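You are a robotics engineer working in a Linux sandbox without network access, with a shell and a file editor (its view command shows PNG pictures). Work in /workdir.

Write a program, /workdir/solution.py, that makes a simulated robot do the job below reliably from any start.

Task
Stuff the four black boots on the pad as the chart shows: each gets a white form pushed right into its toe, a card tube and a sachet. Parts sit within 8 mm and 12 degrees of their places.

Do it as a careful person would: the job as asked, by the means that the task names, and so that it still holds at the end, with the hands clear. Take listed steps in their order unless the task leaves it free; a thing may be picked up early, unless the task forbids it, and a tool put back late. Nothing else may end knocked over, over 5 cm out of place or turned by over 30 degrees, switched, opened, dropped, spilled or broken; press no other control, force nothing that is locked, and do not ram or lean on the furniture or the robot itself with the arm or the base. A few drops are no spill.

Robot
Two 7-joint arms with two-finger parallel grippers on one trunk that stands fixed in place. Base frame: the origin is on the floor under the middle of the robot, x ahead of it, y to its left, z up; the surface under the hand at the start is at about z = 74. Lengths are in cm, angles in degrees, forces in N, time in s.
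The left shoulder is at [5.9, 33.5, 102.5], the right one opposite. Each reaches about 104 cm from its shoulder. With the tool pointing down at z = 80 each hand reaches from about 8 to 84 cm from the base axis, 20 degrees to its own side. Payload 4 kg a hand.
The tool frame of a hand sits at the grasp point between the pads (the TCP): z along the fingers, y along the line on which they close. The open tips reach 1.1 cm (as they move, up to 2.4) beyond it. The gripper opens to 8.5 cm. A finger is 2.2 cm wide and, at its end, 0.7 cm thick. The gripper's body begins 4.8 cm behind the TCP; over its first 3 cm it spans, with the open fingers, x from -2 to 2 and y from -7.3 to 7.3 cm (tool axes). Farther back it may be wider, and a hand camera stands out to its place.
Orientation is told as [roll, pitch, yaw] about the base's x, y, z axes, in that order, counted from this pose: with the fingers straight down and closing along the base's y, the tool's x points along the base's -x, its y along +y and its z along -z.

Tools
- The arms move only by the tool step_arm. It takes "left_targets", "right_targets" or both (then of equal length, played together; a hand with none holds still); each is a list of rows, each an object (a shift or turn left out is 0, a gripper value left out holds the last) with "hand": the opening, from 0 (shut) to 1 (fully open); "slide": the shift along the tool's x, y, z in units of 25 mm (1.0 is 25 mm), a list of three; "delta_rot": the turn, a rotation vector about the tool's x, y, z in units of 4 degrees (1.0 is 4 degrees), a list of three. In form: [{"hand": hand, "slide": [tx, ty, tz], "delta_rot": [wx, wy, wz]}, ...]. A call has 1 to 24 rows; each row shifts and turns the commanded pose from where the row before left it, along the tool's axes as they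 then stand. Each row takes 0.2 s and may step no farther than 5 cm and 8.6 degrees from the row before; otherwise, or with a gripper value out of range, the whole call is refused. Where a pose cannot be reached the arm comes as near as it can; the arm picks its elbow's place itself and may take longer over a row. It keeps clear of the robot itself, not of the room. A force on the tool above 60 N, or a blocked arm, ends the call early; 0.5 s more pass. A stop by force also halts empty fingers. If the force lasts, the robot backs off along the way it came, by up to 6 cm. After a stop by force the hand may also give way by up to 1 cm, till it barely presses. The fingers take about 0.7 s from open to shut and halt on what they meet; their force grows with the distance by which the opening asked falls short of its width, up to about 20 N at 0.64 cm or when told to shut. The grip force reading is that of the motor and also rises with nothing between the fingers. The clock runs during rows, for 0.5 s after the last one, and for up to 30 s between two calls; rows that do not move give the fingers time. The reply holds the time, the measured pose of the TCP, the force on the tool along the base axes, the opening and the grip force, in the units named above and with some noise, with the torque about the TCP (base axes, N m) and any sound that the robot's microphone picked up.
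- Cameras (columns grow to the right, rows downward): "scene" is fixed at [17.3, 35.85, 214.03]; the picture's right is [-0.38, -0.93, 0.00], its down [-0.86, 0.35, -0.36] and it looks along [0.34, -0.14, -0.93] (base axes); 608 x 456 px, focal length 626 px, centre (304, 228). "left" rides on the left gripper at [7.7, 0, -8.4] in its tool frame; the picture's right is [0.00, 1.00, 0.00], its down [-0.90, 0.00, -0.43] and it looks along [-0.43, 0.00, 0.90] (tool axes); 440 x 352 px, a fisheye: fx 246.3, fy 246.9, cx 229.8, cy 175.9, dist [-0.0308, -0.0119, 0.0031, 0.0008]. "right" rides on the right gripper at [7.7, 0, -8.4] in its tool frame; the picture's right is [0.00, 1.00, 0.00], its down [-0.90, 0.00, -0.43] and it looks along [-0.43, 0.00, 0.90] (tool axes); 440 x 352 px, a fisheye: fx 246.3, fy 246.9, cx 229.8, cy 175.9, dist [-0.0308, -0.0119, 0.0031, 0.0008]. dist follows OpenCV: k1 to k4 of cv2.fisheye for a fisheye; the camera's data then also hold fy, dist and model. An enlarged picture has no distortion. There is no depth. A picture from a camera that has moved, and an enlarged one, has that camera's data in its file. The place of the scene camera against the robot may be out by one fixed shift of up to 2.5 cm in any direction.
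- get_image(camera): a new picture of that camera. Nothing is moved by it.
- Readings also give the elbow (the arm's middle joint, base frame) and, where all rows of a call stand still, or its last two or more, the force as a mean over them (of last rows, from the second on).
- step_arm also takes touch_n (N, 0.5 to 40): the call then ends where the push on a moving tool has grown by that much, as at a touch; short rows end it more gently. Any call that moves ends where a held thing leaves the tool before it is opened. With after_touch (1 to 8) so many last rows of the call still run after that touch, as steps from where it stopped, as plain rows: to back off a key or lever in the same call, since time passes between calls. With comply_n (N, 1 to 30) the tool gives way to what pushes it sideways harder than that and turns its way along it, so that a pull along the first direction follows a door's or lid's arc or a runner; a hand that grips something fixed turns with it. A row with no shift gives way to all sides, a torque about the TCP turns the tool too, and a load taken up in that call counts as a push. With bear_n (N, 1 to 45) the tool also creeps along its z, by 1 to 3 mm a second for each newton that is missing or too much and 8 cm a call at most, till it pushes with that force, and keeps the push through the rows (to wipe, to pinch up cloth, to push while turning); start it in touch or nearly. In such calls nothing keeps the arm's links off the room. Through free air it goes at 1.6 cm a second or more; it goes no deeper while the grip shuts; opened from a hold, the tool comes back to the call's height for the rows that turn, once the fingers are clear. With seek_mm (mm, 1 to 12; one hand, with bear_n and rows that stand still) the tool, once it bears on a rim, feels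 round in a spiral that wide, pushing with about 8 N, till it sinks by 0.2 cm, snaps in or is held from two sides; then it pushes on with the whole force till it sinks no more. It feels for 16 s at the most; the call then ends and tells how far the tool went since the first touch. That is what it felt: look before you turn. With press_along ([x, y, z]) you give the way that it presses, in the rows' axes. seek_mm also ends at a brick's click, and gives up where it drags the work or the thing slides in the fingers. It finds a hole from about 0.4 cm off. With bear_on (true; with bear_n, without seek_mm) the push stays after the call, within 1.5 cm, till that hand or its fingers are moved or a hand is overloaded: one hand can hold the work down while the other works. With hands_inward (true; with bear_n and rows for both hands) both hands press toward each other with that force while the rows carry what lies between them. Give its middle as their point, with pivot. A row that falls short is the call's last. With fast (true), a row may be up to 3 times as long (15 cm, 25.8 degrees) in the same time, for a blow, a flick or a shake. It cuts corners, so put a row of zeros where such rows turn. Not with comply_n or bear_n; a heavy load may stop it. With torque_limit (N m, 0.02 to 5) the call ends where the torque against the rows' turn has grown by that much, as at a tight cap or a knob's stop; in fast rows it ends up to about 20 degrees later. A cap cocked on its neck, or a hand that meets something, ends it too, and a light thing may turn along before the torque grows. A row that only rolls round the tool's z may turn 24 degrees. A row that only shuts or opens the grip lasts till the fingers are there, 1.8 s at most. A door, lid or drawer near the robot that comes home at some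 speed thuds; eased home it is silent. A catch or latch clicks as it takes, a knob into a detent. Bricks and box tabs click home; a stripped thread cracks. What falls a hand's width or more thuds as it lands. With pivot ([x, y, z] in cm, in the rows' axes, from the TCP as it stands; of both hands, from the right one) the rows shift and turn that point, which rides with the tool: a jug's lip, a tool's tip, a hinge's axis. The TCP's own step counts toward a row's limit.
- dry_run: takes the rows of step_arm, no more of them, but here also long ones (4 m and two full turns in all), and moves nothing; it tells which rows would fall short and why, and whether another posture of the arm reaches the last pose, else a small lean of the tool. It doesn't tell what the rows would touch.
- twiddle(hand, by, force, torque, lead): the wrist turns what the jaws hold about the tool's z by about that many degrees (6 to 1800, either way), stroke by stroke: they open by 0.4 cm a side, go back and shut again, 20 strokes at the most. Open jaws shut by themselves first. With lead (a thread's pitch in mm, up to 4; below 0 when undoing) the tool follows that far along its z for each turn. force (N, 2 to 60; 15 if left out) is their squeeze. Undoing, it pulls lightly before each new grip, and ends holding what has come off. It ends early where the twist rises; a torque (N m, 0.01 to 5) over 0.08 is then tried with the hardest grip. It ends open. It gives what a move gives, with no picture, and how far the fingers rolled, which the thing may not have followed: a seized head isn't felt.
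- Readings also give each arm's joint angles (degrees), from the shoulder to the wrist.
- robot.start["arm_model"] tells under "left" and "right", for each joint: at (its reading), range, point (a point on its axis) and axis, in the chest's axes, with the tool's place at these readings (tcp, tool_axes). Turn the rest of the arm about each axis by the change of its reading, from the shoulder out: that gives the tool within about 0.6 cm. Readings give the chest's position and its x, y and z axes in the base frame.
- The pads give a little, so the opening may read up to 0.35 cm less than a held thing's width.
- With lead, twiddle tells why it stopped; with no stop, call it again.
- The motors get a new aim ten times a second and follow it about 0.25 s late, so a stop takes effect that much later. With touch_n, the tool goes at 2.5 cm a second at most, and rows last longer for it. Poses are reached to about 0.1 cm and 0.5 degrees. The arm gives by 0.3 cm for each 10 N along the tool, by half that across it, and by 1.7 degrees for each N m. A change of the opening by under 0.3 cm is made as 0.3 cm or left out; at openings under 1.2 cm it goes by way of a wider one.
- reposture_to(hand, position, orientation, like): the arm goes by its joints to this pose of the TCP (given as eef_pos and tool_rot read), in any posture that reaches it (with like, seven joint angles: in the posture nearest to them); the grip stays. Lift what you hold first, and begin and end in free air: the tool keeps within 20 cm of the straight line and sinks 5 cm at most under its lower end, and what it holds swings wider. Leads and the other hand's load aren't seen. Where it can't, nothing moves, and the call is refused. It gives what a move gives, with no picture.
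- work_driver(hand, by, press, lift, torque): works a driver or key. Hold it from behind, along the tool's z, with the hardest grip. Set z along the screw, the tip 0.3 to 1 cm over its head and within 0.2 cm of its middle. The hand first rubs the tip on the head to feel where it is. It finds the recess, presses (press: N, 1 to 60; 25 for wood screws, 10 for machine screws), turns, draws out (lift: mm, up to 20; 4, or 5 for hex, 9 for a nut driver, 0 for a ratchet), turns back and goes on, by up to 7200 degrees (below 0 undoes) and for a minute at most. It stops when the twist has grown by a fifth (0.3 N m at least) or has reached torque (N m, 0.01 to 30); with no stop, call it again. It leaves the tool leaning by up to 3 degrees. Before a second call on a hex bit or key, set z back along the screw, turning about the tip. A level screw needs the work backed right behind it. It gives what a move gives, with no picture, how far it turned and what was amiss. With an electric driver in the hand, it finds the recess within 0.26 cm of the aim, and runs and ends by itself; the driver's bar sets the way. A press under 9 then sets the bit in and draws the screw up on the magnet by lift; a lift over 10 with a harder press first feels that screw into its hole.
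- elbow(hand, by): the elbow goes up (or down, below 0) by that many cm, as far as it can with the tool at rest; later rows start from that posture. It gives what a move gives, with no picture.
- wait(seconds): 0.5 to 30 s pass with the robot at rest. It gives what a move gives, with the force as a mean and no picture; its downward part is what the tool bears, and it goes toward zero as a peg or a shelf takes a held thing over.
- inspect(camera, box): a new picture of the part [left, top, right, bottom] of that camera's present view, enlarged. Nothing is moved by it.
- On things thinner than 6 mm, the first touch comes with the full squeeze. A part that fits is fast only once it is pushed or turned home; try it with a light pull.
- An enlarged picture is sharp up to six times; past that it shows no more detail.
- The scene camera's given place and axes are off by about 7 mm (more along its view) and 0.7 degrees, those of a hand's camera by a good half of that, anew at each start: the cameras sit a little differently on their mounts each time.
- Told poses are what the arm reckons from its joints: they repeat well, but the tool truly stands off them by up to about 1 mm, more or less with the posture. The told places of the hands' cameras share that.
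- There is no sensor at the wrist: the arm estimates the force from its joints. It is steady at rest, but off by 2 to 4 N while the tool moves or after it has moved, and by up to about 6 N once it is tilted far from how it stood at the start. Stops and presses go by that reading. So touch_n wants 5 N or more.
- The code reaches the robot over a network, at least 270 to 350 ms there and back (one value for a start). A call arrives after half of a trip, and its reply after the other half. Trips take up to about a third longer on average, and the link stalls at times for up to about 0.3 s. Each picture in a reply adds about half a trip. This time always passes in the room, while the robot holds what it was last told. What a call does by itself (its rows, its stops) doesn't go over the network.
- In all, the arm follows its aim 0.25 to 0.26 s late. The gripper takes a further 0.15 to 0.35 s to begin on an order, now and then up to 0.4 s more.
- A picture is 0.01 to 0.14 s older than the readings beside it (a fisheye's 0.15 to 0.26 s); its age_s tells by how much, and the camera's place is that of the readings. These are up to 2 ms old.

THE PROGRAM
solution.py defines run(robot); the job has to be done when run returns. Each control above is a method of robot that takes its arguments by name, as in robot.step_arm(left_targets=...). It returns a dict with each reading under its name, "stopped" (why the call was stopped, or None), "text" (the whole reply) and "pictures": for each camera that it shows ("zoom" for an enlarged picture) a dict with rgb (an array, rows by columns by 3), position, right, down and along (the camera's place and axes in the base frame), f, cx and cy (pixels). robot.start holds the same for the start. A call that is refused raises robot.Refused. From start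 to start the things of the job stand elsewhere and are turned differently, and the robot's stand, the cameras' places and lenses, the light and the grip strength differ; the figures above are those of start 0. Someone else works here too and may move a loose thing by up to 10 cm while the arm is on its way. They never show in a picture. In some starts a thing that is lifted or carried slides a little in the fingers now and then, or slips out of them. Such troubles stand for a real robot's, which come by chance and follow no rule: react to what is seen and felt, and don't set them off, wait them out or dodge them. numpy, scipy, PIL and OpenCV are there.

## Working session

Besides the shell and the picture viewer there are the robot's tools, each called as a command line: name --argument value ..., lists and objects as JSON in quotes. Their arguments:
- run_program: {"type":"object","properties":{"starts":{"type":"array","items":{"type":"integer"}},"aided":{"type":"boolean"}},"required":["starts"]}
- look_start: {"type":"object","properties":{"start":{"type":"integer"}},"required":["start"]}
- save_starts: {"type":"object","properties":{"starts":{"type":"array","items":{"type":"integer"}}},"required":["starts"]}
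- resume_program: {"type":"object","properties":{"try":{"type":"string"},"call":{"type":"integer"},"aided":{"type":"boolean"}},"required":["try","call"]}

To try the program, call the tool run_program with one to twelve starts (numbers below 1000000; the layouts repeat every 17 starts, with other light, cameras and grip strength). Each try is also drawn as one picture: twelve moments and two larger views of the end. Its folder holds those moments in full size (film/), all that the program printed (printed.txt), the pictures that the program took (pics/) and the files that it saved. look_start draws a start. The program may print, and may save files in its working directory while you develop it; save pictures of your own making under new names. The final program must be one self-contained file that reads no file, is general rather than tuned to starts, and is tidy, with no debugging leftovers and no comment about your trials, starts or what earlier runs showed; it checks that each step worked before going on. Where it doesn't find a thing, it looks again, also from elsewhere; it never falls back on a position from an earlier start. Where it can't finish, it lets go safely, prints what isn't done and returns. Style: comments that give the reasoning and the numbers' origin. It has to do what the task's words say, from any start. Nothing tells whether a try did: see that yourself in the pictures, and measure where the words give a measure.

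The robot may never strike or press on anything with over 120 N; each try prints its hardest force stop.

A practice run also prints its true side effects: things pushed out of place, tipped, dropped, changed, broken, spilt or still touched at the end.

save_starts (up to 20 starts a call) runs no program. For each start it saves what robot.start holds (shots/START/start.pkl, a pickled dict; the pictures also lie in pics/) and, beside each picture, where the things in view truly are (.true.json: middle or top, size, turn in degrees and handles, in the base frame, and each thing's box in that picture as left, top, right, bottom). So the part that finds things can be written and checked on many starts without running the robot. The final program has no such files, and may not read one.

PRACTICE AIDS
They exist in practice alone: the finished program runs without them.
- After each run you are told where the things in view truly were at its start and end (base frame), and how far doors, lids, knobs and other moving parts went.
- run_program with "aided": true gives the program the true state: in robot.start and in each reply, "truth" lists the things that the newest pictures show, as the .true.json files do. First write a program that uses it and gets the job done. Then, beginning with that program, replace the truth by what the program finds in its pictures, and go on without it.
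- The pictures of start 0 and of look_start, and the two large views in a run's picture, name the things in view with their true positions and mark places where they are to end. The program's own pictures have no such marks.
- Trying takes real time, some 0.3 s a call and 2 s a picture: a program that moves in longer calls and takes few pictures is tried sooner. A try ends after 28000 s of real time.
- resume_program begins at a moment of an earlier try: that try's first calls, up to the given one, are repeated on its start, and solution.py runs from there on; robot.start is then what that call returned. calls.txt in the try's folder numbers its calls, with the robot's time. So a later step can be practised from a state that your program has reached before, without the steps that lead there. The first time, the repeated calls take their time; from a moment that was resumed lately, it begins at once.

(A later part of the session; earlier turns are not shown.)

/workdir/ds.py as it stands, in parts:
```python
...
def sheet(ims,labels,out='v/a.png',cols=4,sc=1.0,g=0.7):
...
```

run_program --starts '[103,104,105,106,107,108,109,110,111,112]'

```text
start 103: the program ran to its end; ended at 997 s after 489 calls; force stops 0; side effects: none; picture: runs/045_start103/film.png
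truly, at the start (base frame, cm): marked boot pad middle [53.9, 26.7, 74.2], turned -91.0 degrees; left black boot middle [54.0, 44.9, 84.2], turned -1.0 degrees; right black boot middle [53.9, 33.7, 84.2], turned -1.0 degrees; left black boot middle [53.7, 19.7, 84.2], turned -1.0 degrees; right black boot middle [53.6, 8.5, 84.2], turned -1.0 degrees; white shoe form middle [41.8, 58.9, 78.9], turned -2.0 degrees; card tube middle [49.7, -7.9, 82.0], turned -117.0 degrees; silica gel sachet middle [35.8, -7.7, 77.1], turned -92.0 degrees; white shoe form middle [41.2, 73.1, 78.9], turned -20.0 degrees; card tube middle [70.1, -25.4, 82.0], turned -46.0 degrees; silica gel sachet middle [35.5, -14.9, 77.1], turned -92.0 degrees; white shoe form middle [62.5, 58.8, 78.9], turned 1.0 degrees; card tube middle [72.5, -12.2, 82.0], turned 126.0 degrees; silica gel sachet middle [40.7, -7.9, 77.1], turned -92.0 degrees; white shoe form middle [64.9, 69.7, 78.9], turned 19.0 degrees; card tube middle [61.4, -8.0, 82.0], turned -68.0 degrees
truly, at the end (base frame, cm): marked boot pad middle [53.9, 26.7, 74.2], turned -91.0 degrees; left black boot middle [54.0, 44.9, 84.2], turned -1.0 degrees; right black boot middle [53.9, 33.7, 84.2], turned -1.0 degrees; left black boot middle [53.8, 19.7, 84.2], turned -1.0 degrees; right black boot middle [53.6, 8.5, 84.2], turned -1.0 degrees; white shoe form middle [57.8, 44.8, 81.4], turned 0.0 degrees; card tube middle [46.1, 45.0, 85.7], turned -119.0 degrees; silica gel sachet middle [46.0, 8.4, 80.3], turned -180.0 degrees; white shoe form middle [57.5, 8.4, 81.4], turned 0.0 degrees; card tube middle [46.1, 19.8, 85.7], turned -16.0 degrees; white shoe form middle [57.8, 33.6, 81.4], turned 0.0 degrees; card tube middle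 [45.6, 8.4, 85.7], turned 75.0 degrees; white shoe form middle [57.8, 19.6, 81.4], turned -2.0 degrees; card tube middle [45.9, 33.8, 85.7], turned -70.0 degrees; left sole middle [52.4, -50.9, 76.7], turned 0.0 degrees; link plate middle [40.2, 86.6, 77.2], turned 0.0 degrees
Trouble: the tube slipped out.
Done: each boot has its form, tube and sachet.

start 104: the program ran to its end; ended at 874 s after 437 calls; force stops 0; side effects: none; picture: runs/045_start104/film.png
truly, at the start (base frame, cm): marked boot pad middle [52.2, 16.2, 74.2], turned -95.0 degrees; left black boot middle [53.5, 34.3, 84.2], turned -5.0 degrees; right black boot middle [52.6, 23.2, 84.2], turned -5.0 degrees; left black boot middle [51.5, 9.2, 84.2], turned -5.0 degrees; right black boot middle [50.7, -2.0, 84.2], turned -5.0 degrees; white shoe form middle [40.5, 48.5, 78.9], turned -7.0 degrees; card tube middle [56.0, -20.3, 82.0], turned -129.0 degrees; silica gel sachet middle [42.3, -16.2, 77.1], turned -89.0 degrees; white shoe form middle [42.0, 58.7, 78.9], turned -5.0 degrees; card tube middle [53.7, -36.7, 82.0], turned -65.0 degrees; silica gel sachet middle [42.4, -23.4, 77.1], turned -89.0 degrees; white shoe form middle [62.5, 48.4, 78.9], turned -6.0 degrees; card tube middle [66.3, -17.5, 82.0], turned -128.0 degrees; silica gel sachet middle [47.3, -16.1, 77.1], turned -89.0 degrees; white shoe form middle [65.4, 62.0, 78.9], turned 16.0 degrees; card tube middle [62.8, -29.8, 82.0], turned 161.0 degrees
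truly, at the end (base frame, cm): marked boot pad middle [52.2, 16.1, 74.2], turned -95.0 degrees; left black boot middle [53.5, 34.3, 84.2], turned -4.0 degrees; right black boot middle [52.7, 23.1, 84.2], turned -5.0 degrees; left black boot middle [51.7, 9.2, 84.2], turned -5.0 degrees; right black boot middle [50.7, -2.0, 84.2], turned -5.0 degrees; white shoe form middle [57.5, 34.0, 81.4], turned -5.0 degrees; card tube middle [45.6, 35.0, 85.7], turned -148.0 degrees; silica gel sachet middle [43.0, -1.5, 80.3], turned 175.0 degrees; white shoe form middle [56.6, 22.8, 81.4], turned -3.0 degrees; card tube middle [42.6, -1.5, 85.7], turned -69.0 degrees; white shoe form middle [54.9, -2.1, 81.4], turned -3.0 degrees; card tube middle [44.8, 23.7, 85.7], turned -147.0 degrees; white shoe form middle [55.5, 9.0, 81.4], turned -4.0 degrees; card tube middle [43.8, 9.8, 85.7], turned 157.0 degrees; link plate middle [40.2, 76.6, 77.2], turned 0.0 degrees; size plug middle [47.7, 76.8, 76.3], turned -90.0 degrees
Done: each boot has its form, tube and sachet.

start 105: the program ran to its end; ended at 966 s after 466 calls; force stops 0; side effects: none; picture: runs/045_start105/film.png
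truly, at the start (base frame, cm): marked boot pad middle [49.9, 15.7, 74.2], turned -88.0 degrees; left black boot middle [49.3, 33.8, 84.2], turned 2.0 degrees; right black boot middle [49.6, 22.7, 84.2], turned 2.0 degrees; left black boot middle [50.0, 8.6, 84.2], turned 2.0 degrees; right black boot middle [50.3, -2.5, 84.2], turned 2.0 degrees; white shoe form middle [42.0, 47.6, 78.9], turned 7.0 degrees; card tube middle [54.2, -16.6, 82.0], turned -111.0 degrees; silica gel sachet middle [39.4, -17.9, 77.1], turned -102.0 degrees; white shoe form middle [42.4, 62.3, 78.9], turned -1.0 degrees; card tube middle [63.4, -31.1, 82.0], turned -89.0 degrees; silica gel sachet middle [38.0, -25.0, 77.1], turned -102.0 degrees; white shoe form middle [65.0, 47.4, 78.9], turned -2.0 degrees; card tube middle [71.7, -10.7, 82.0], turned 166.0 degrees; silica gel sachet middle [44.3, -18.9, 77.1], turned -102.0 degrees; white shoe form middle [68.8, 60.9, 78.9], turned 4.0 degrees; card tube middle [73.7, -20.0, 82.0], turned 107.0 degrees
truly, at the end (base frame, cm): marked boot pad middle [49.9, 15.7, 74.2], turned -88.0 degrees; left black boot middle [49.3, 33.9, 84.2], turned 2.0 degrees; right black boot middle [49.7, 22.7, 84.2], turned 2.0 degrees; left black boot middle [50.1, 8.7, 84.2], turned 2.0 degrees; right black boot middle [50.4, -2.2, 84.2], turned 0.0 degrees; white shoe form middle [54.3, -2.1, 81.4], turned 0.0 degrees; card tube middle [41.4, 33.7, 85.7], turned -99.0 degrees; silica gel sachet middle [42.8, -2.2, 80.3], turned -180.0 degrees; card tube middle [42.4, -2.3, 85.7], turned -89.0 degrees; card tube middle [41.6, 22.3, 85.7], turned -163.0 degrees; white shoe form middle [53.9, 8.9, 81.4], turned 0.0 degrees; card tube middle [42.2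, 8.7, 85.7], turned 108.0 degrees; link plate middle [40.2, 76.6, 77.2], turned 0.0 degrees; left sole middle [52.4, -60.9, 76.7], turned 0.0 degrees; link pin middle [39.5, 81.7, 77.4], turned -90.0 degrees; thumb screw middle [47.7, 86.0, 77.4], turned -90.0 degrees
Trouble: the boot is not where it was.
Done: each boot has its form, tube and sachet.

start 106: the program ran to its end; ended at 828 s after 400 calls; force stops 0; side effects: none; picture: runs/045_start106/film.png
truly, at the start (base frame, cm): marked boot pad middle [48.4, 22.3, 74.2], turned -89.0 degrees; left black boot middle [48.1, 40.4, 84.2], turned 1.0 degrees; right black boot middle [48.3, 29.3, 84.2], turned 1.0 degrees; left black boot middle [48.4, 15.2, 84.2], turned 1.0 degrees; right black boot middle [48.6, 4.1, 84.2], turned 1.0 degrees; white shoe form middle [34.6, 53.0, 78.9], turned 3.0 degrees; card tube middle [51.8, -14.0, 82.0], turned -74.0 degrees; silica gel sachet middle [29.6, -11.7, 77.1], turned -78.0 degrees; white shoe form middle [36.8, 63.8, 78.9], turned -9.0 degrees; card tube middle [54.9, -26.0, 82.0], turned 41.0 degrees; silica gel sachet middle [31.0, -18.8, 77.1], turned -78.0 degrees; white shoe form middle [55.4, 53.1, 78.9], turned -2.0 degrees; card tube middle [60.2, -8.5, 82.0], turned 77.0 degrees; silica gel sachet middle [34.4, -10.7, 77.1], turned -78.0 degrees; white shoe form middle [67.6, 63.1, 78.9], turned -1.0 degrees; card tube middle [73.5, -14.4, 82.0], turned -43.0 degrees
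truly, at the end (base frame, cm): marked boot pad middle [48.5, 22.3, 74.2], turned -89.0 degrees; left black boot middle [48.1, 40.4, 84.2], turned 1.0 degrees; right black boot middle [48.3, 29.3, 84.2], turned 1.0 degrees; left black boot middle [48.5, 15.2, 84.2], turned 1.0 degrees; right black boot middle [48.6, 4.1, 84.2], turned 1.0 degrees; card tube middle [40.3, 29.2, 85.7], turned -73.0 degrees; silica gel sachet middle [41.0, 4.0, 80.3], turned -179.0 degrees; card tube middle [40.4, 15.5, 85.7], turned 56.0 degrees; white shoe form middle [52.4, 15.3, 81.4], turned 0.0 degrees; card tube middle [40.2, 40.4, 85.7], turned 76.0 degrees; white shoe form middle [52.5, 4.1, 81.4], turned 1.0 degrees; card tube middle [40.6, 4.0, 85.7], turned -43.0 degrees; left sole middle [47.4, -55.9, 76.7], turned 0.0 degrees; link plate middle [35.2, 81.6, 77.2], turned 0.0 degrees; size plug middle [42.7, 81.8, 76.3], turned -90.0 degrees
Done: each boot has its form, tube and sachet.

start 107: the program ran to its end; ended at 831 s after 406 calls; force stops 0; side effects: none; picture: runs/045_start107/film.png
truly, at the start (base frame, cm): marked boot pad middle [57.2, 11.8, 74.2], turned -92.0 degrees; left black boot middle [57.8, 30.0, 84.2], turned -2.0 degrees; right black boot middle [57.4, 18.8, 84.2], turned -2.0 degrees; left black boot middle [56.9, 4.8, 84.2], turned -2.0 degrees; right black boot middle [56.5, -6.3, 84.2], turned -2.0 degrees; white shoe form middle [46.9, 43.0, 78.9], turned 3.0 degrees; card tube middle [80.6, -16.3, 82.0], turned -4.0 degrees; silica gel sachet middle [50.1, -19.1, 77.1], turned -90.0 degrees; white shoe form middle [46.2, 57.1, 78.9], turned 3.0 degrees; card tube middle [61.9, -38.5, 82.0], turned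 13.0 degrees; silica gel sachet middle [50.2, -26.3, 77.1], turned -90.0 degrees; white shoe form middle [66.2, 44.3, 78.9], turned 0.0 degrees; card tube middle [82.4, -28.1, 82.0], turned -163.0 degrees; silica gel sachet middle [55.1, -19.0, 77.1], turned -90.0 degrees; white shoe form middle [67.5, 55.0, 78.9], turned -3.0 degrees; card tube middle [64.0, -23.1, 82.0], turned -104.0 degrees
truly, at the end (base frame, cm): marked boot pad middle [57.2, 11.8, 74.2], turned -92.0 degrees; left black boot middle [57.8, 30.1, 84.2], turned -2.0 degrees; right black boot middle [57.4, 18.9, 84.2], turned -2.0 degrees; left black boot middle [57.1, 4.8, 84.2], turned -2.0 degrees; right black boot middle [56.6, -6.2, 84.2], turned -3.0 degrees; white shoe form middle [60.2, -6.4, 81.4], turned -2.0 degrees; card tube middle [49.3, 18.8, 85.7], turned 9.0 degrees; silica gel sachet middle [49.0, -5.9, 80.3], turned -2.0 degrees; white shoe form middle [61.7, 29.9, 81.4], turned -2.0 degrees; card tube middle [49.1, 5.2, 85.7], turned 11.0 degrees; white shoe form middle [61.2, 18.7, 81.4], turned 1.0 degrees; card tube middle [48.6, -6.0, 85.7], turned 165.0 degrees; white shoe form middle [60.8, 4.6, 81.4], turned 0.0 degrees; card tube middle [49.6, 30.7, 85.7], turned -107.0 degrees; link plate middle [45.2, 71.6, 77.2], turned 0.0 degrees; link pin middle [44.5, 76.6, 77.4], turned -90.0 degrees
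Done: each boot has its form, tube and sachet.

start 108: the program ran to its end; ended at 927 s after 447 calls; force stops 0; side effects: none; picture: runs/045_start108/film.png
truly, at the start (base frame, cm): marked boot pad middle [53.6, 16.7, 74.2], turned -89.0 degrees; left black boot middle [53.1, 34.9, 84.2], turned 1.0 degrees; right black boot middle [53.4, 23.8, 84.2], turned 1.0 degrees; left black boot middle [53.7, 9.7, 84.2], turned 1.0 degrees; right black boot middle [54.0, -1.4, 84.2], turned 1.0 degrees; white shoe form middle [40.1, 48.2, 78.9], turned 3.0 degrees; card tube middle [55.3, -17.4, 82.0], turned 152.0 degrees; silica gel sachet middle [37.0, -14.5, 77.1], turned -100.0 degrees; white shoe form middle [41.2, 59.7, 78.9], turned -2.0 degrees; card tube middle [47.7, -31.9, 82.0], turned -139.0 degrees; silica gel sachet middle [35.8, -21.6, 77.1], turned -100.0 degrees; white shoe form middle [62.3, 48.9, 78.9], turned 3.0 degrees; card tube middle [67.2, -13.8, 82.0], turned 19.0 degrees; silica gel sachet middle [41.9, -15.3, 77.1], turned -100.0 degrees; white shoe form middle [66.9, 59.1, 78.9], turned 10.0 degrees; card tube middle [66.0, -29.5, 82.0], turned -71.0 degrees
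truly, at the end (base frame, cm): marked boot pad middle [53.7, 16.8, 74.2], turned -89.0 degrees; left black boot middle [53.1, 34.9, 84.2], turned 1.0 degrees; right black boot middle [53.4, 23.8, 84.2], turned 1.0 degrees; left black boot middle [53.8, 9.9, 84.2], turned 1.0 degrees; right black boot middle [54.1, -1.2, 84.2], turned 0.0 degrees; card tube middle [45.0, 34.9, 85.7], turned -164.0 degrees; silica gel sachet middle [46.6, -1.2, 80.3], turned -180.0 degrees; card tube middle [45.8, 9.8, 85.7], turned -137.0 degrees; white shoe form middle [57.6, 10.1, 81.4], turned 0.0 degrees; card tube middle [45.5, 23.6, 85.7], turned -10.0 degrees; white shoe form middle [57.9, -1.5, 81.4], turned 1.0 degrees; card tube middle [46.2, -1.2, 85.7], turned -74.0 degrees; link plate middle [40.2, 76.6, 77.2], turned 0.0 degrees; left sole middle [52.4, -60.9, 76.7], turned 0.0 degrees; size plug middle [47.7, 76.8, 76.3], turned -90.0 degrees; thumb screw middle [47.7, 86.0, 77.4], turned -90.0 degrees
Trouble: the form slipped out.
Done: each boot has its form, tube and sachet.

start 109: the program ran to its end; ended at 789 s after 397 calls; force stops 0; side effects: none; picture: runs/045_start109/film.png
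truly, at the start (base frame, cm): marked boot pad middle [59.5, 17.1, 74.2], turned -90.0 degrees; left black boot middle [59.3, 35.3, 84.2], turned 0.0 degrees; right black boot middle [59.4, 24.1, 84.2], turned 0.0 degrees; left black boot middle [59.5, 10.1, 84.2], turned 0.0 degrees; right black boot middle [59.6, -1.1, 84.2], turned 0.0 degrees; white shoe form middle [51.3, 48.3, 78.9], turned 1.0 degrees; card tube middle [72.6, -15.3, 82.0], turned -163.0 degrees; silica gel sachet middle [48.0, -18.3, 77.1], turned -76.0 degrees; white shoe form middle [52.1, 58.5, 78.9], turned -7.0 degrees; card tube middle [63.0, -28.2, 82.0], turned -94.0 degrees; silica gel sachet middle [49.8, -25.2, 77.1], turned -76.0 degrees; white shoe form middle [71.7, 47.2, 78.9], turned 0.0 degrees; card tube middle [83.2, -11.9, 82.0], turned 82.0 degrees; silica gel sachet middle [52.8, -17.0, 77.1], turned -76.0 degrees; white shoe form middle [72.8, 61.0, 78.9], turned 6.0 degrees; card tube middle [82.4, -20.7, 82.0], turned -158.0 degrees
truly, at the end (base frame, cm): marked boot pad middle [59.6, 17.1, 74.2], turned -90.0 degrees; left black boot middle [59.4, 35.4, 84.2], turned -1.0 degrees; right black boot middle [59.4, 24.2, 84.2], turned 0.0 degrees; left black boot middle [59.5, 10.2, 84.2], turned 0.0 degrees; right black boot middle [59.6, -1.0, 84.2], turned 0.0 degrees; white shoe form middle [63.1, 35.5, 81.4], turned -1.0 degrees; card tube middle [51.3, 35.8, 85.7], turned -165.0 degrees; silica gel sachet middle [52.2, -1.3, 80.3], turned -178.0 degrees; white shoe form middle [63.3, 24.2, 81.4], turned 1.0 degrees; card tube middle [51.3, 24.0, 85.7], turned -108.0 degrees; silica gel sachet middle [51.7, 24.0, 80.3], turned -2.0 degrees; white shoe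 form middle [57.8, 10.3, 85.1], turned 1.0 degrees; card tube middle [51.8, 10.3, 85.7], turned 7.0 degrees; silica gel sachet middle [52.2, 10.2, 80.3], turned 180.0 degrees; white shoe form middle [63.4, -1.1, 81.4], turned 1.0 degrees; card tube middle [51.9, -1.2, 85.7], turned 172.0 degrees
Done: each boot has its form, tube and sachet.

start 110: the program ran to its end; ended at 891 s after 441 calls; force stops 0; side effects: none; picture: runs/045_start110/film.png
truly, at the start (base frame, cm): marked boot pad middle [57.2, 21.5, 74.2], turned -90.0 degrees; left black boot middle [57.1, 39.7, 84.2], turned 0.0 degrees; right black boot middle [57.1, 28.5, 84.2], turned 0.0 degrees; left black boot middle [57.1, 14.5, 84.2], turned 0.0 degrees; right black boot middle [57.1, 3.3, 84.2], turned 0.0 degrees; white shoe form middle [45.7, 51.8, 78.9], turned -1.0 degrees; card tube middle [60.9, -11.5, 82.0], turned -163.0 degrees; silica gel sachet middle [42.1, -15.9, 77.1], turned -85.0 degrees; white shoe form middle [45.5, 63.5, 78.9], turned -16.0 degrees; card tube middle [60.2, -24.5, 82.0], turned -81.0 degrees; silica gel sachet middle [42.7, -23.1, 77.1], turned -85.0 degrees; white shoe form middle [67.6, 53.9, 78.9], turned 2.0 degrees; card tube middle [85.5, -3.2, 82.0], turned -133.0 degrees; silica gel sachet middle [47.1, -15.5, 77.1], turned -85.0 degrees; white shoe form middle [64.0, 64.3, 78.9], turned -4.0 degrees; card tube middle [78.4, -19.4, 82.0], turned -69.0 degrees
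truly, at the end (base frame, cm): marked boot pad middle [57.2, 21.5, 74.2], turned -90.0 degrees; left black boot middle [57.1, 39.7, 84.2], turned 0.0 degrees; right black boot middle [57.1, 28.5, 84.2], turned 0.0 degrees; left black boot middle [57.2, 14.5, 84.2], turned 0.0 degrees; right black boot middle [57.6, 3.4, 84.2], turned -2.0 degrees; card tube middle [49.3, 39.8, 85.7], turned -118.0 degrees; silica gel sachet middle [49.8, 3.5, 80.3], turned 177.0 degrees; card tube middle [49.1, 28.4, 85.7], turned -96.0 degrees; white shoe form middle [61.1, 14.3, 81.4], turned 0.0 degrees; card tube middle [49.4, 3.6, 85.7], turned 165.0 degrees; white shoe form middle [61.5, 3.4, 81.4], turned -1.0 degrees; card tube middle [49.0, 14.6, 85.7], turned -41.0 degrees; link plate middle [45.2, 81.6, 77.2], turned 0.0 degrees; left sole middle [57.4, -55.9, 76.7], turned 0.0 degrees; size plug middle [52.7, 81.8, 76.3], turned -90.0 degrees; link pin middle [44.5, 86.6, 77.4], turned -90.0 degrees
Done: each boot has its form, tube and sachet.

start 111: the program ran to its end; ended at 800 s after 405 calls; force stops 0; side effects: none; picture: runs/045_start111/film.png
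truly, at the start (base frame, cm): marked boot pad middle [53.9, 21.8, 74.2], turned -87.0 degrees; left black boot middle [52.9, 39.9, 84.2], turned 3.0 degrees; right black boot middle [53.4, 28.8, 84.2], turned 3.0 degrees; left black boot middle [54.1, 14.8, 84.2], turned 3.0 degrees; right black boot middle [54.6, 3.6, 84.2], turned 3.0 degrees; white shoe form middle [46.7, 53.1, 78.9], turned -1.0 degrees; card tube middle [66.6, -11.9, 82.0], turned -79.0 degrees; silica gel sachet middle [42.0, -13.1, 77.1], turned -60.0 degrees; white shoe form middle [46.1, 67.1, 78.9], turned 2.0 degrees; card tube middle [63.4, -23.3, 82.0], turned 99.0 degrees; silica gel sachet middle [45.6, -19.3, 77.1], turned -60.0 degrees; white shoe form middle [68.4, 53.7, 78.9], turned 1.0 degrees; card tube middle [77.6, -4.4, 82.0], turned 178.0 degrees; silica gel sachet middle [46.4, -10.6, 77.1], turned -60.0 degrees; white shoe form middle [66.4, 68.1, 78.9], turned 24.0 degrees; card tube middle [81.2, -13.4, 82.0], turned -50.0 degrees
truly, at the end (base frame, cm): marked boot pad middle [53.9, 21.8, 74.2], turned -87.0 degrees; left black boot middle [52.9, 39.9, 84.2], turned 3.0 degrees; right black boot middle [53.5, 28.8, 84.2], turned 3.0 degrees; left black boot middle [54.2, 14.8, 84.2], turned 3.0 degrees; right black boot middle [54.7, 3.6, 84.2], turned 3.0 degrees; card tube middle [45.1, 39.8, 85.7], turned -93.0 degrees; card tube middle [46.3, 14.4, 85.7], turned 102.0 degrees; white shoe form middle [58.6, 3.8, 81.4], turned 4.0 degrees; card tube middle [45.4, 28.3, 85.7], turned 167.0 degrees; silica gel sachet middle [46.9, 3.1, 80.3], turned -178.0 degrees; white shoe form middle [58.0, 15.0, 81.4], turned 3.0 degrees; card tube middle [46.6, 3.1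, 85.7], turned -76.0 degrees; link plate middle [45.2, 81.6, 77.2], turned 0.0 degrees; left sole middle [57.5, -55.9, 76.7], turned 0.0 degrees; size plug middle [52.7, 81.8, 76.3], turned -90.0 degrees; link pin middle [44.5, 86.7, 77.4], turned -90.0 degrees
Done: each boot has its form, tube and sachet.

start 112: the program ran to its end; ended at 1430 s after 695 calls; force stops 0; side effects: none; picture: runs/045_start112/film.png
truly, at the start (base frame, cm): marked boot pad middle [47.2, 26.5, 74.2], turned -90.0 degrees; left black boot middle [47.1, 44.7, 84.2], turned 0.0 degrees; right black boot middle [47.1, 33.5, 84.2], turned 0.0 degrees; left black boot middle [47.1, 19.5, 84.2], turned 0.0 degrees; right black boot middle [47.1, 8.3, 84.2], turned 0.0 degrees; white shoe form middle [36.6, 58.4, 78.9], turned 1.0 degrees; card tube middle [48.9, -6.9, 82.0], turned 105.0 degrees; silica gel sachet middle [35.0, -9.9, 77.1], turned -100.0 degrees; white shoe form middle [37.5, 69.4, 78.9], turned 4.0 degrees; card tube middle [46.7, -27.0, 82.0], turned 95.0 degrees; silica gel sachet middle [33.8, -17.0, 77.1], turned -100.0 degrees; white shoe form middle [57.8, 58.8, 78.9], turned -3.0 degrees; card tube middle [66.5, -4.1, 82.0], turned 151.0 degrees; silica gel sachet middle [39.9, -10.8, 77.1], turned -100.0 degrees; white shoe form middle [57.0, 70.0, 78.9], turned -18.0 degrees; card tube middle [56.9, -16.2, 82.0], turned 41.0 degrees
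truly, at the end (base frame, cm): marked boot pad middle [47.2, 26.5, 74.2], turned -90.0 degrees; left black boot middle [47.1, 44.7, 84.2], turned 0.0 degrees; right black boot middle [47.2, 33.6, 84.2], turned -1.0 degrees; left black boot middle [47.1, 19.5, 84.2], turned 0.0 degrees; right black boot middle [47.2, 8.3, 84.2], turned 0.0 degrees; white shoe form middle [51.1, 44.7, 81.4], turned -1.0 degrees; card tube middle [39.4, 44.7, 85.7], turned 105.0 degrees; silica gel sachet middle [39.4, 8.5, 80.3], turned -178.0 degrees; white shoe form middle [51.2, 33.5, 81.4], turned 1.0 degrees; card tube middle [39.0, 8.4, 85.7], turned 80.0 degrees; white shoe form middle [51.3, 19.2, 81.4], turned -1.0 degrees; card tube middle [39.2, 33.6, 85.7], turned 120.0 degrees; white shoe form middle [51.1, 8.3, 81.4], turned 1.0 degrees; card tube middle [39.2, 19.4, 85.7], turned 86.0 degrees; left sole middle [47.4, -50.9, 76.7], turned 0.0 degrees
Trouble: the sachet slipped out.
Trouble: the sachet is not between the fingers.
Trouble: the hand met something.
Trouble: the hand met something.
Trouble: the hand met something.
Done: each boot has its form, tube and sachet.
```

```bash
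cd /workdir && cp final.py fallback2.py && ls runs/045_start109 runs/045_start109/pics | head -120 | tr '\n' ' '; echo; sed -n 60,200p runs/045_start109/calls.txt | cut -c1-90 | head -150
```

```text
runs/045_start109: calls.txt film film.png pics printed.txt solution.py  runs/045_start109/pics: 000_left.json 000_left.png 000_right.json 000_right.png 000_scene.json 000_scene.png 011_right.json 011_right.png 015_right.json 015_right.png 019_right.json 019_right.png 024_right.json 024_right.png 028_right.json 028_right.png 031_right.json 031_right.png 041_left.json 041_left.png 044_left.json 044_left.png 048_left.json 048_left.png 054_left.json 054_left.png 058_left.json 058_left.png 061_left.json 061_left.png 066_left.json 066_left.png 070_left.json 070_left.png 074_left.json 074_left.png 077_left.json 077_left.png 081_left.json 081_left.png 084_left.json 084_left.png 088_left.json 088_left.png 093_left.json 093_left.png 101_left.json 101_left.png 111_left.json 111_left.png 122_left.json 122_left.png 125_left.json 125_left.png 130_left.json 130_left.png 138_left.json 138_left.png 147_left.json 147_left.png 157_left.json 157_left.png 161_left.json 161_left.png 165_left.json 165_left.png 173_left.json 173_left.png 182_left.json 182_left.png 185_left.json 185_left.png 190_left.json 190_left.png 197_left.json 197_left.png 206_left.json 206_left.png 217_left.json 217_left.png 220_left.json 220_left.png 224_left.json 224_left.png 233_left.json 233_left.png 242_left.json 242_left.png 245_left.json 245_left.png 249_left.json 249_left.png 257_left.json 257_left.png 265_left.json 265_left.png 268_left.json 268_left.png 277_right.json 277_right.png 284_right.json 284_right.png 293_right.json 293_right.png 296_right.json 296_right.png 300_right.json 300_right.png 308_right.json 308_right.png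 316_right.json 
60 118.3 s step_arm
61 118.6 s get_image
62 132.6 s dry_run
63 135.0 s step_arm
64 135.3 s get_image
65 135.9 s dry_run
66 138.6 s step_arm
67 138.9 s get_image
68 150.5 s dry_run
69 153.3 s step_arm
70 153.7 s get_image
71 154.5 s dry_run
72 159.1 s step_arm
73 160.7 s step_arm
74 161.1 s get_image
75 162.7 s step_arm
76 167.6 s step_arm
77 169.2 s step_arm
78 170.8 s step_arm
79 171.2 s dry_run
80 175.4 s step_arm
81 175.7 s get_image
82 178.1 s step_arm
83 183.7 s step_arm
84 187.5 s step_arm
85 188.8 s step_arm
86 192.0 s step_arm
87 192.4 s dry_run
88 196.0 s step_arm
89 196.3 s get_image
90 197.1 s dry_run
91 202.6 s step_arm
92 207.1 s step_arm
93 210.9 s step_arm
94 211.9 s step_arm
95 214.8 s step_arm
96 215.2 s dry_run
97 219.2 s step_arm
98 219.5 s get_image
99 220.3 s dry_run
100 222.3 s step_arm
101 222.6 s get_image
102 223.4 s dry_run
103 228.2 s step_arm
104 229.8 s step_arm
105 230.1 s get_image
106 231.6 s step_arm
107 236.5 s step_arm
108 238.0 s step_arm
109 239.8 s step_arm
110 240.2 s dry_run
111 244.7 s step_arm
112 245.1 s get_image
113 247.4 s step_arm
114 253.1 s step_arm
115 256.9 s step_arm
116 258.4 s step_arm
117 261.6 s step_arm
118 261.9 s dry_run
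119 266.0 s step_arm
120 266.3 s get_image
121 267.1 s dry_run
122 271.9 s step_arm
123 276.2 s step_arm
124 279.9 s step_arm
125 280.9 s step_arm
126 284.0 s step_arm
127 284.3 s dry_run
128 288.0 s step_arm
129 288.3 s get_image
130 289.1 s dry_run
131 291.3 s step_arm
132 291.7 s get_image
133 292.4 s dry_run
134 296.8 s step_arm
135 298.5 s step_arm
136 298.8 s get_image
137 300.4 s step_arm
138 305.3 s step_arm
139 306.7 s step_arm
140 308.5 s step_arm
141 308.9 s dry_run
142 313.3 s step_arm
143 313.6 s get_image
144 316.0 s step_arm
145 321.6 s step_arm
146 324.0 s step_arm
147 325.4 s step_arm
148 328.7 s step_arm
149 329.0 s dry_run
150 332.6 s step_arm
151 333.0 s get_image
152 333.8 s dry_run
153 335.9 s step_arm
154 336.2 s get_image
155 336.9 s dry_run
156 342.4 s step_arm
157 344.0 s step_arm
158 344.3 s get_image
159 345.9 s step_arm
160 350.8 s step_arm
161 352.4 s step_arm
162 354.0 s step_arm
163 354.4 s dry_run
164 360.0 s step_arm
165 360.4 s get_image
166 362.6 s step_arm
167 368.4 s step_arm
168 372.3 s step_arm
169 373.7 s step_arm
170 377.0 s step_arm
171 377.3 s dry_run
172 380.8 s step_arm
173 381.1 s get_image
174 381.9 s dry_run
175 387.7 s step_arm
176 392.0 s step_arm
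177 395.7 s step_arm
178 396.7 s step_arm
179 399.5 s step_arm
180 399.9 s dry_run
181 404.9 s step_arm
182 405.2 s get_image
183 406.0 s dry_run
184 409.2 s step_arm
185 409.6 s get_image
186 411.7 s dry_run
187 416.9 s step_arm
188 418.9 s step_arm
189 419.2 s get_image
190 420.7 s step_arm
191 423.6 s step_arm
192 425.6 s step_arm
193 427.1 s step_arm
194 427.5 s dry_run
195 433.9 s step_arm
196 435.7 s step_arm
197 436.1 s get_image
198 439.0 s step_arm
199 444.6 s step_arm
200 446.6 s step_arm
```

View /workdir/runs/045_start109/film.png

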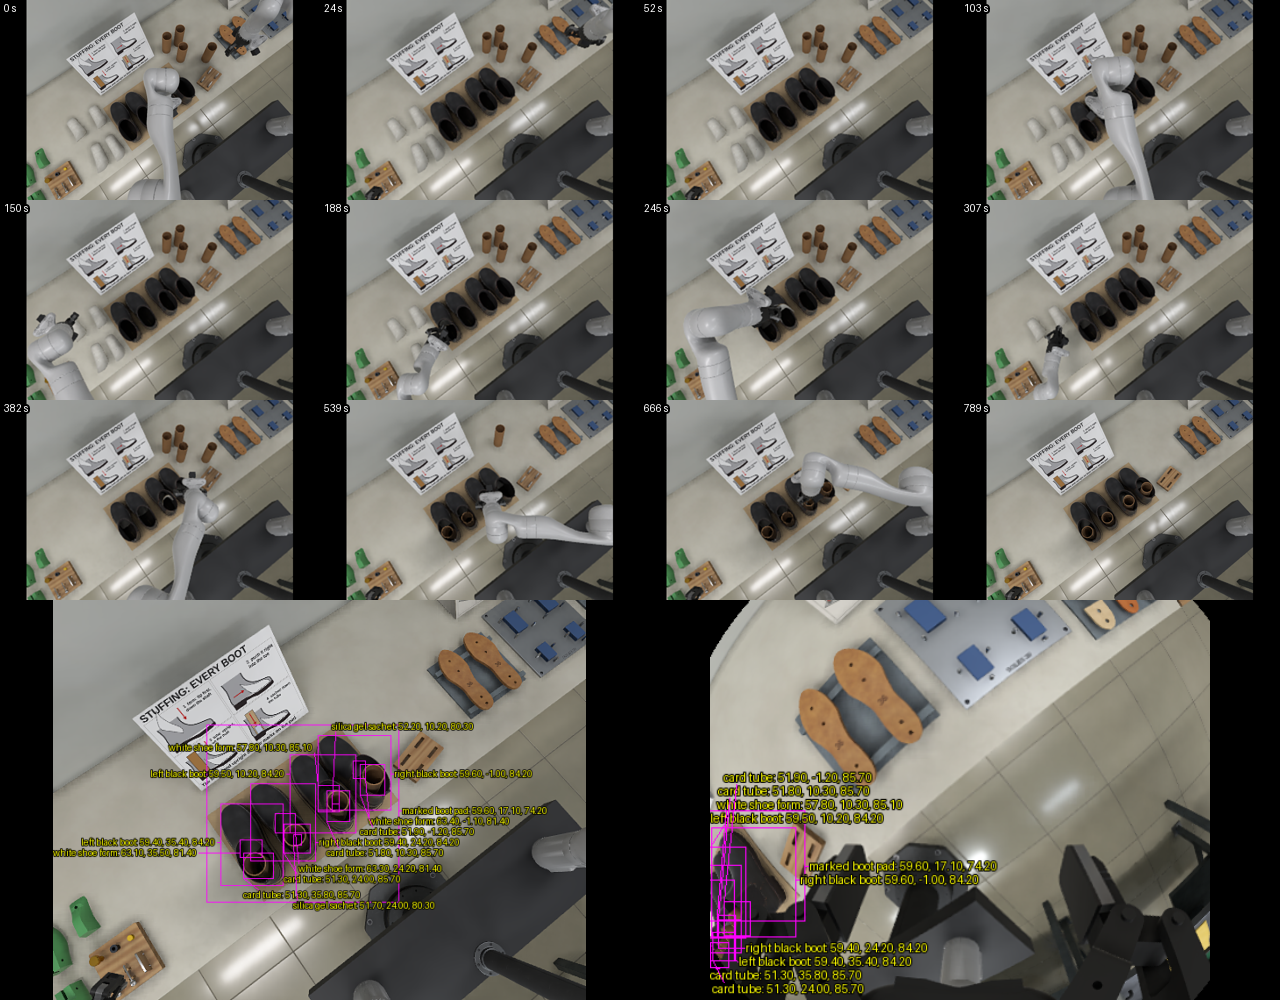

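```bash
cd /workdir && cat ds.py && cat > ps.py <<'EOF'
"""dev: contact sheet of an unaided run's pictures: ps.py 045_start109 138,147 cols scale gamma"""
import glob,sys,cv2,ds
ims=[];lab=[]
for n in sys.argv[2].split(','):
    for f in sorted(glob.glob(f'/workdir/runs/{sys.argv[1]}/pics/{int(n):03d}_*.png')):
        ims.append(cv2.imread(f)[...,::-1]); lab.append(f.split('/')[-1][:-4])
a=sys.argv[3:]+[None]*3
ds.sheet(ims,lab,cols=int(a[0] or 3),sc=float(a[1] or 1),g=float(a[2] or 0.6))
EOF
python ps.py 045_start109 130,138,147,157,161,165 3 1.1 0.6; cat runs/045_start109/pics/147_left.json | head -c 600
```

```text
import pickle,cv2,numpy as np,glob,sys
def load(run):
    """run: '13' or '13.2' (run 13, start 2)"""
    run,_,st=str(run).partition('.')
    d=sorted(glob.glob(f'/workdir/runs/{int(run):03d}_start{st or "*"}'))[0]; R=pickle.load(open(d+'/rec.pkl','rb')); R['dir']=d; return R
def pics(R,tag=None,ns=None):
    out=[]
    for e in R['log']:
        if e['pics'] and (tag is None or e['tag'].startswith(tag)) and (ns is None or e['n'] in ns):
            for k,p in e['pics'].items(): out.append(dict(p,n=e['n'],tag=e['tag'],truth=e['truth'],read=e['read'],side=e['kw'].get('camera'),key=k))
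    return out
def sheet(ims,labels,out='v/a.png',cols=4,sc=1.0,g=0.7):
    L=[]
    for im,l in zip(ims,labels):
        im=(255*(im/255.)**g).astype(np.uint8)
        if sc!=1: im=cv2.resize(im,None,fx=sc,fy=sc,interpolation=cv2.INTER_CUBIC if sc>1 else cv2.INTER_AREA)
        im=np.ascontiguousarray(im[...,::-1]); cv2.putText(im,l,(3,14),0,0.5,(0,255,255),1); L.append(im)
    H=max(i.shape[0] for i in L);W=max(i.shape[1] for i in L); M=np.zeros(((len(L)+cols-1)//cols*H,cols*W,3),np.uint8)
    for k,i in enumerate(L): M[k//cols*H:k//cols*H+i.shape[0],k%cols*W:k%cols*W+i.shape[1]]=i
    cv2.imwrite('/workdir/'+out,M)
if __name__=='__main__':
    P=[]; a=sys.argv[2]
    for run in sys.argv[1].split(','):
        R=load(run)
        if a[0].isdigit():
            ns=set()
            for part in a.split(','):
                lo,_,hi=part.partition('-'); ns|=set(range(int(lo),int(hi or lo)+1))
            Q=pics(R,ns=ns)
        else:
            Q=[]
            for t in a.split(','):
                t,_,k=t.partition(':'); q=pics(R,t); Q+=q[int(k):][:1] if k else q
        P+=[dict(p,run=run) for p in Q]
    sheet([p['rgb'] for p in P],[f"{p['run']} {p['n']} {p['tag']}" for p in P],cols=int(sys.argv[3]) if len(sys.argv)>3 else 4,sc=float(sys.argv[4]) if len(sys.argv)>4 else 0.9,g=float(sys.argv[5]) if len(sys.argv)>5 else 0.7)
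{"position": [52.21, 24.03, 109.94], "right": [-0.1931, -0.9812, 0.0009], "down": [-0.9812, 0.1931, -0.0033], "along": [0.0032, -0.0015, -1.0], "f": 246.3, "cx": 229.8, "cy": 175.9, "fy": 246.9, "dist": [-0.0308, -0.0119, 0.0031, 0.0008], "model": "fisheye", "age_s": 0.205}
```

View /workdir/v/a.png

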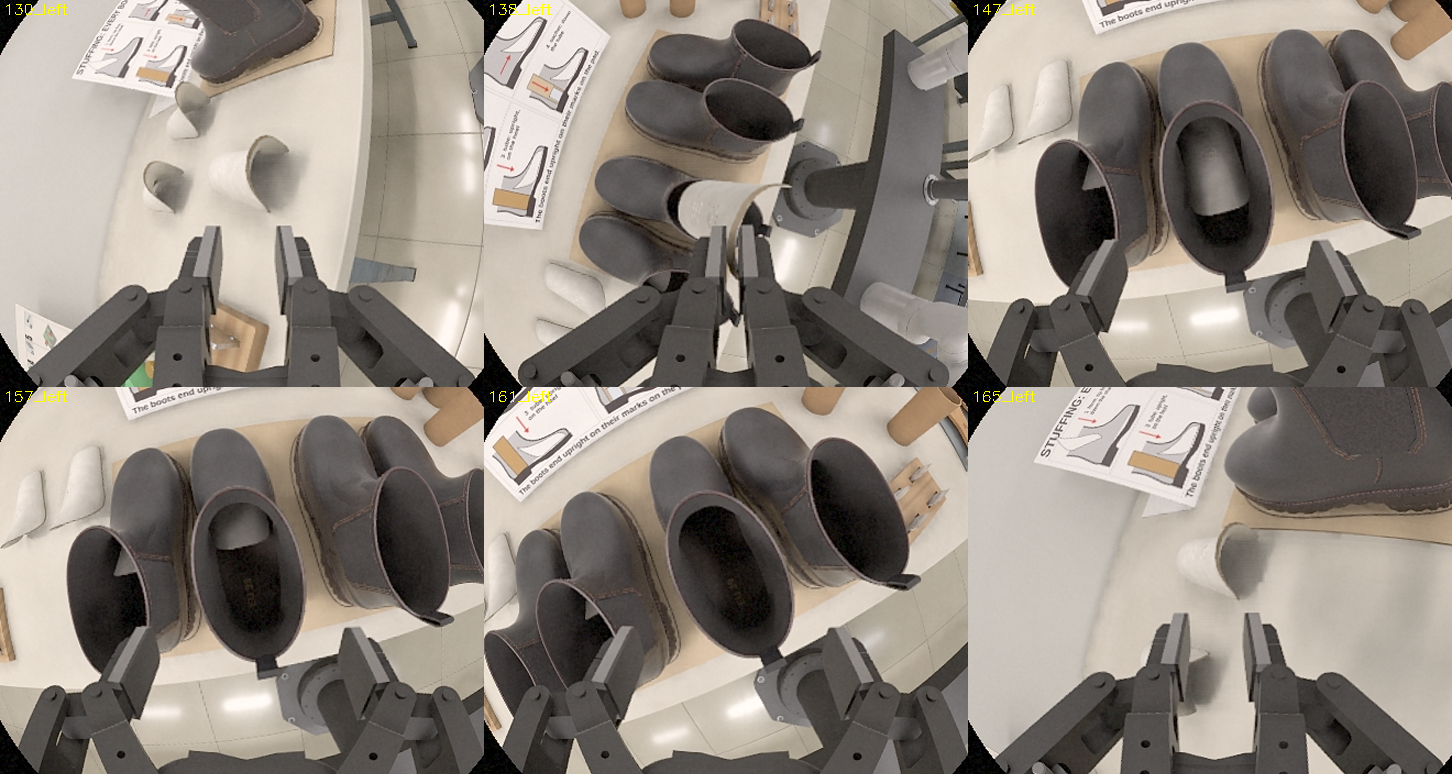

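```bash
cd /workdir && python ps.py 045_start109 173,182,185,197,206,217 3 1.1 0.6; ls runs/045_start109/pics/*.png | sed 's/.*\///' | tr '\n' ' '
```

```text
000_left.png 000_right.png 000_scene.png 011_right.png 015_right.png 019_right.png 024_right.png 028_right.png 031_right.png 041_left.png 044_left.png 048_left.png 054_left.png 058_left.png 061_left.png 066_left.png 070_left.png 074_left.png 077_left.png 081_left.png 084_left.png 088_left.png 093_left.png 101_left.png 111_left.png 122_left.png 125_left.png 130_left.png 138_left.png 147_left.png 157_left.png 161_left.png 165_left.png 173_left.png 182_left.png 185_left.png 190_left.png 197_left.png 206_left.png 217_left.png 220_left.png 224_left.png 233_left.png 242_left.png 245_left.png 249_left.png 257_left.png 265_left.png 268_left.png 277_right.png 284_right.png 293_right.png 296_right.png 300_right.png 308_right.png 316_right.png 319_right.png 320_zoom.png 325_right.png 329_right.png 336_right.png 344_right.png 345_zoom.png 348_right.png 349_zoom.png 353_right.png 360_right.png 368_right.png 369_zoom.png 372_right.png 373_zoom.png 383_left.png 391_left.png 398_left.png 399_zoom.png 402_left.png 403_zoom.png 407_left.png 415_left.png 422_left.png 423_zoom.png 426_left.png 427_zoom.png 430_left.png 431_zoom.png 434_left.png 435_zoom.png 438_left.png 439_zoom.png 
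```

View /workdir/v/a.png

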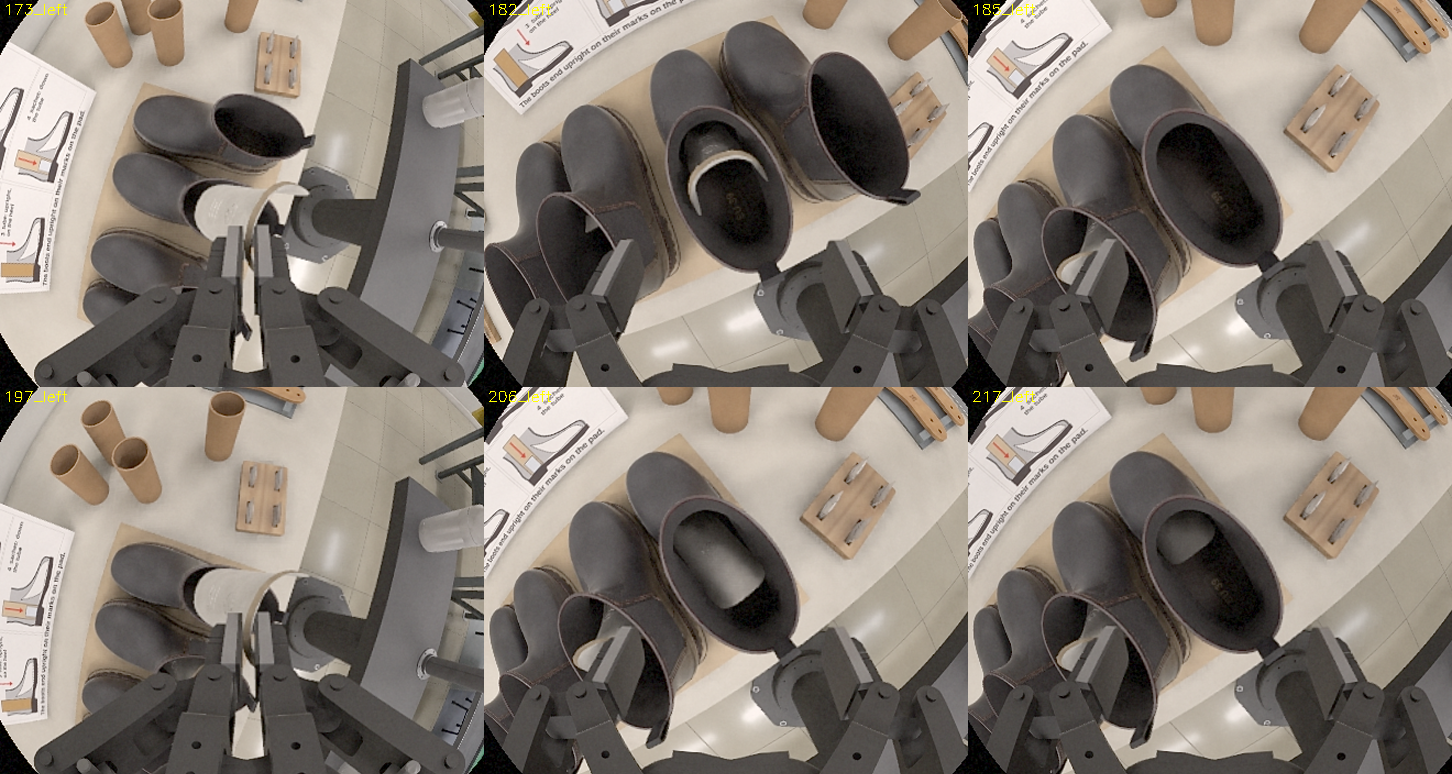

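save_starts --starts '[105,109,112]'

```text
shots/105: start.pkl, pics/000_scene.true.json, pics/000_right.true.json, pics/000_left.true.json
shots/109: start.pkl, pics/000_scene.true.json, pics/000_right.true.json, pics/000_left.true.json
shots/112: start.pkl, pics/000_scene.true.json, pics/000_right.true.json, pics/000_left.true.json
```

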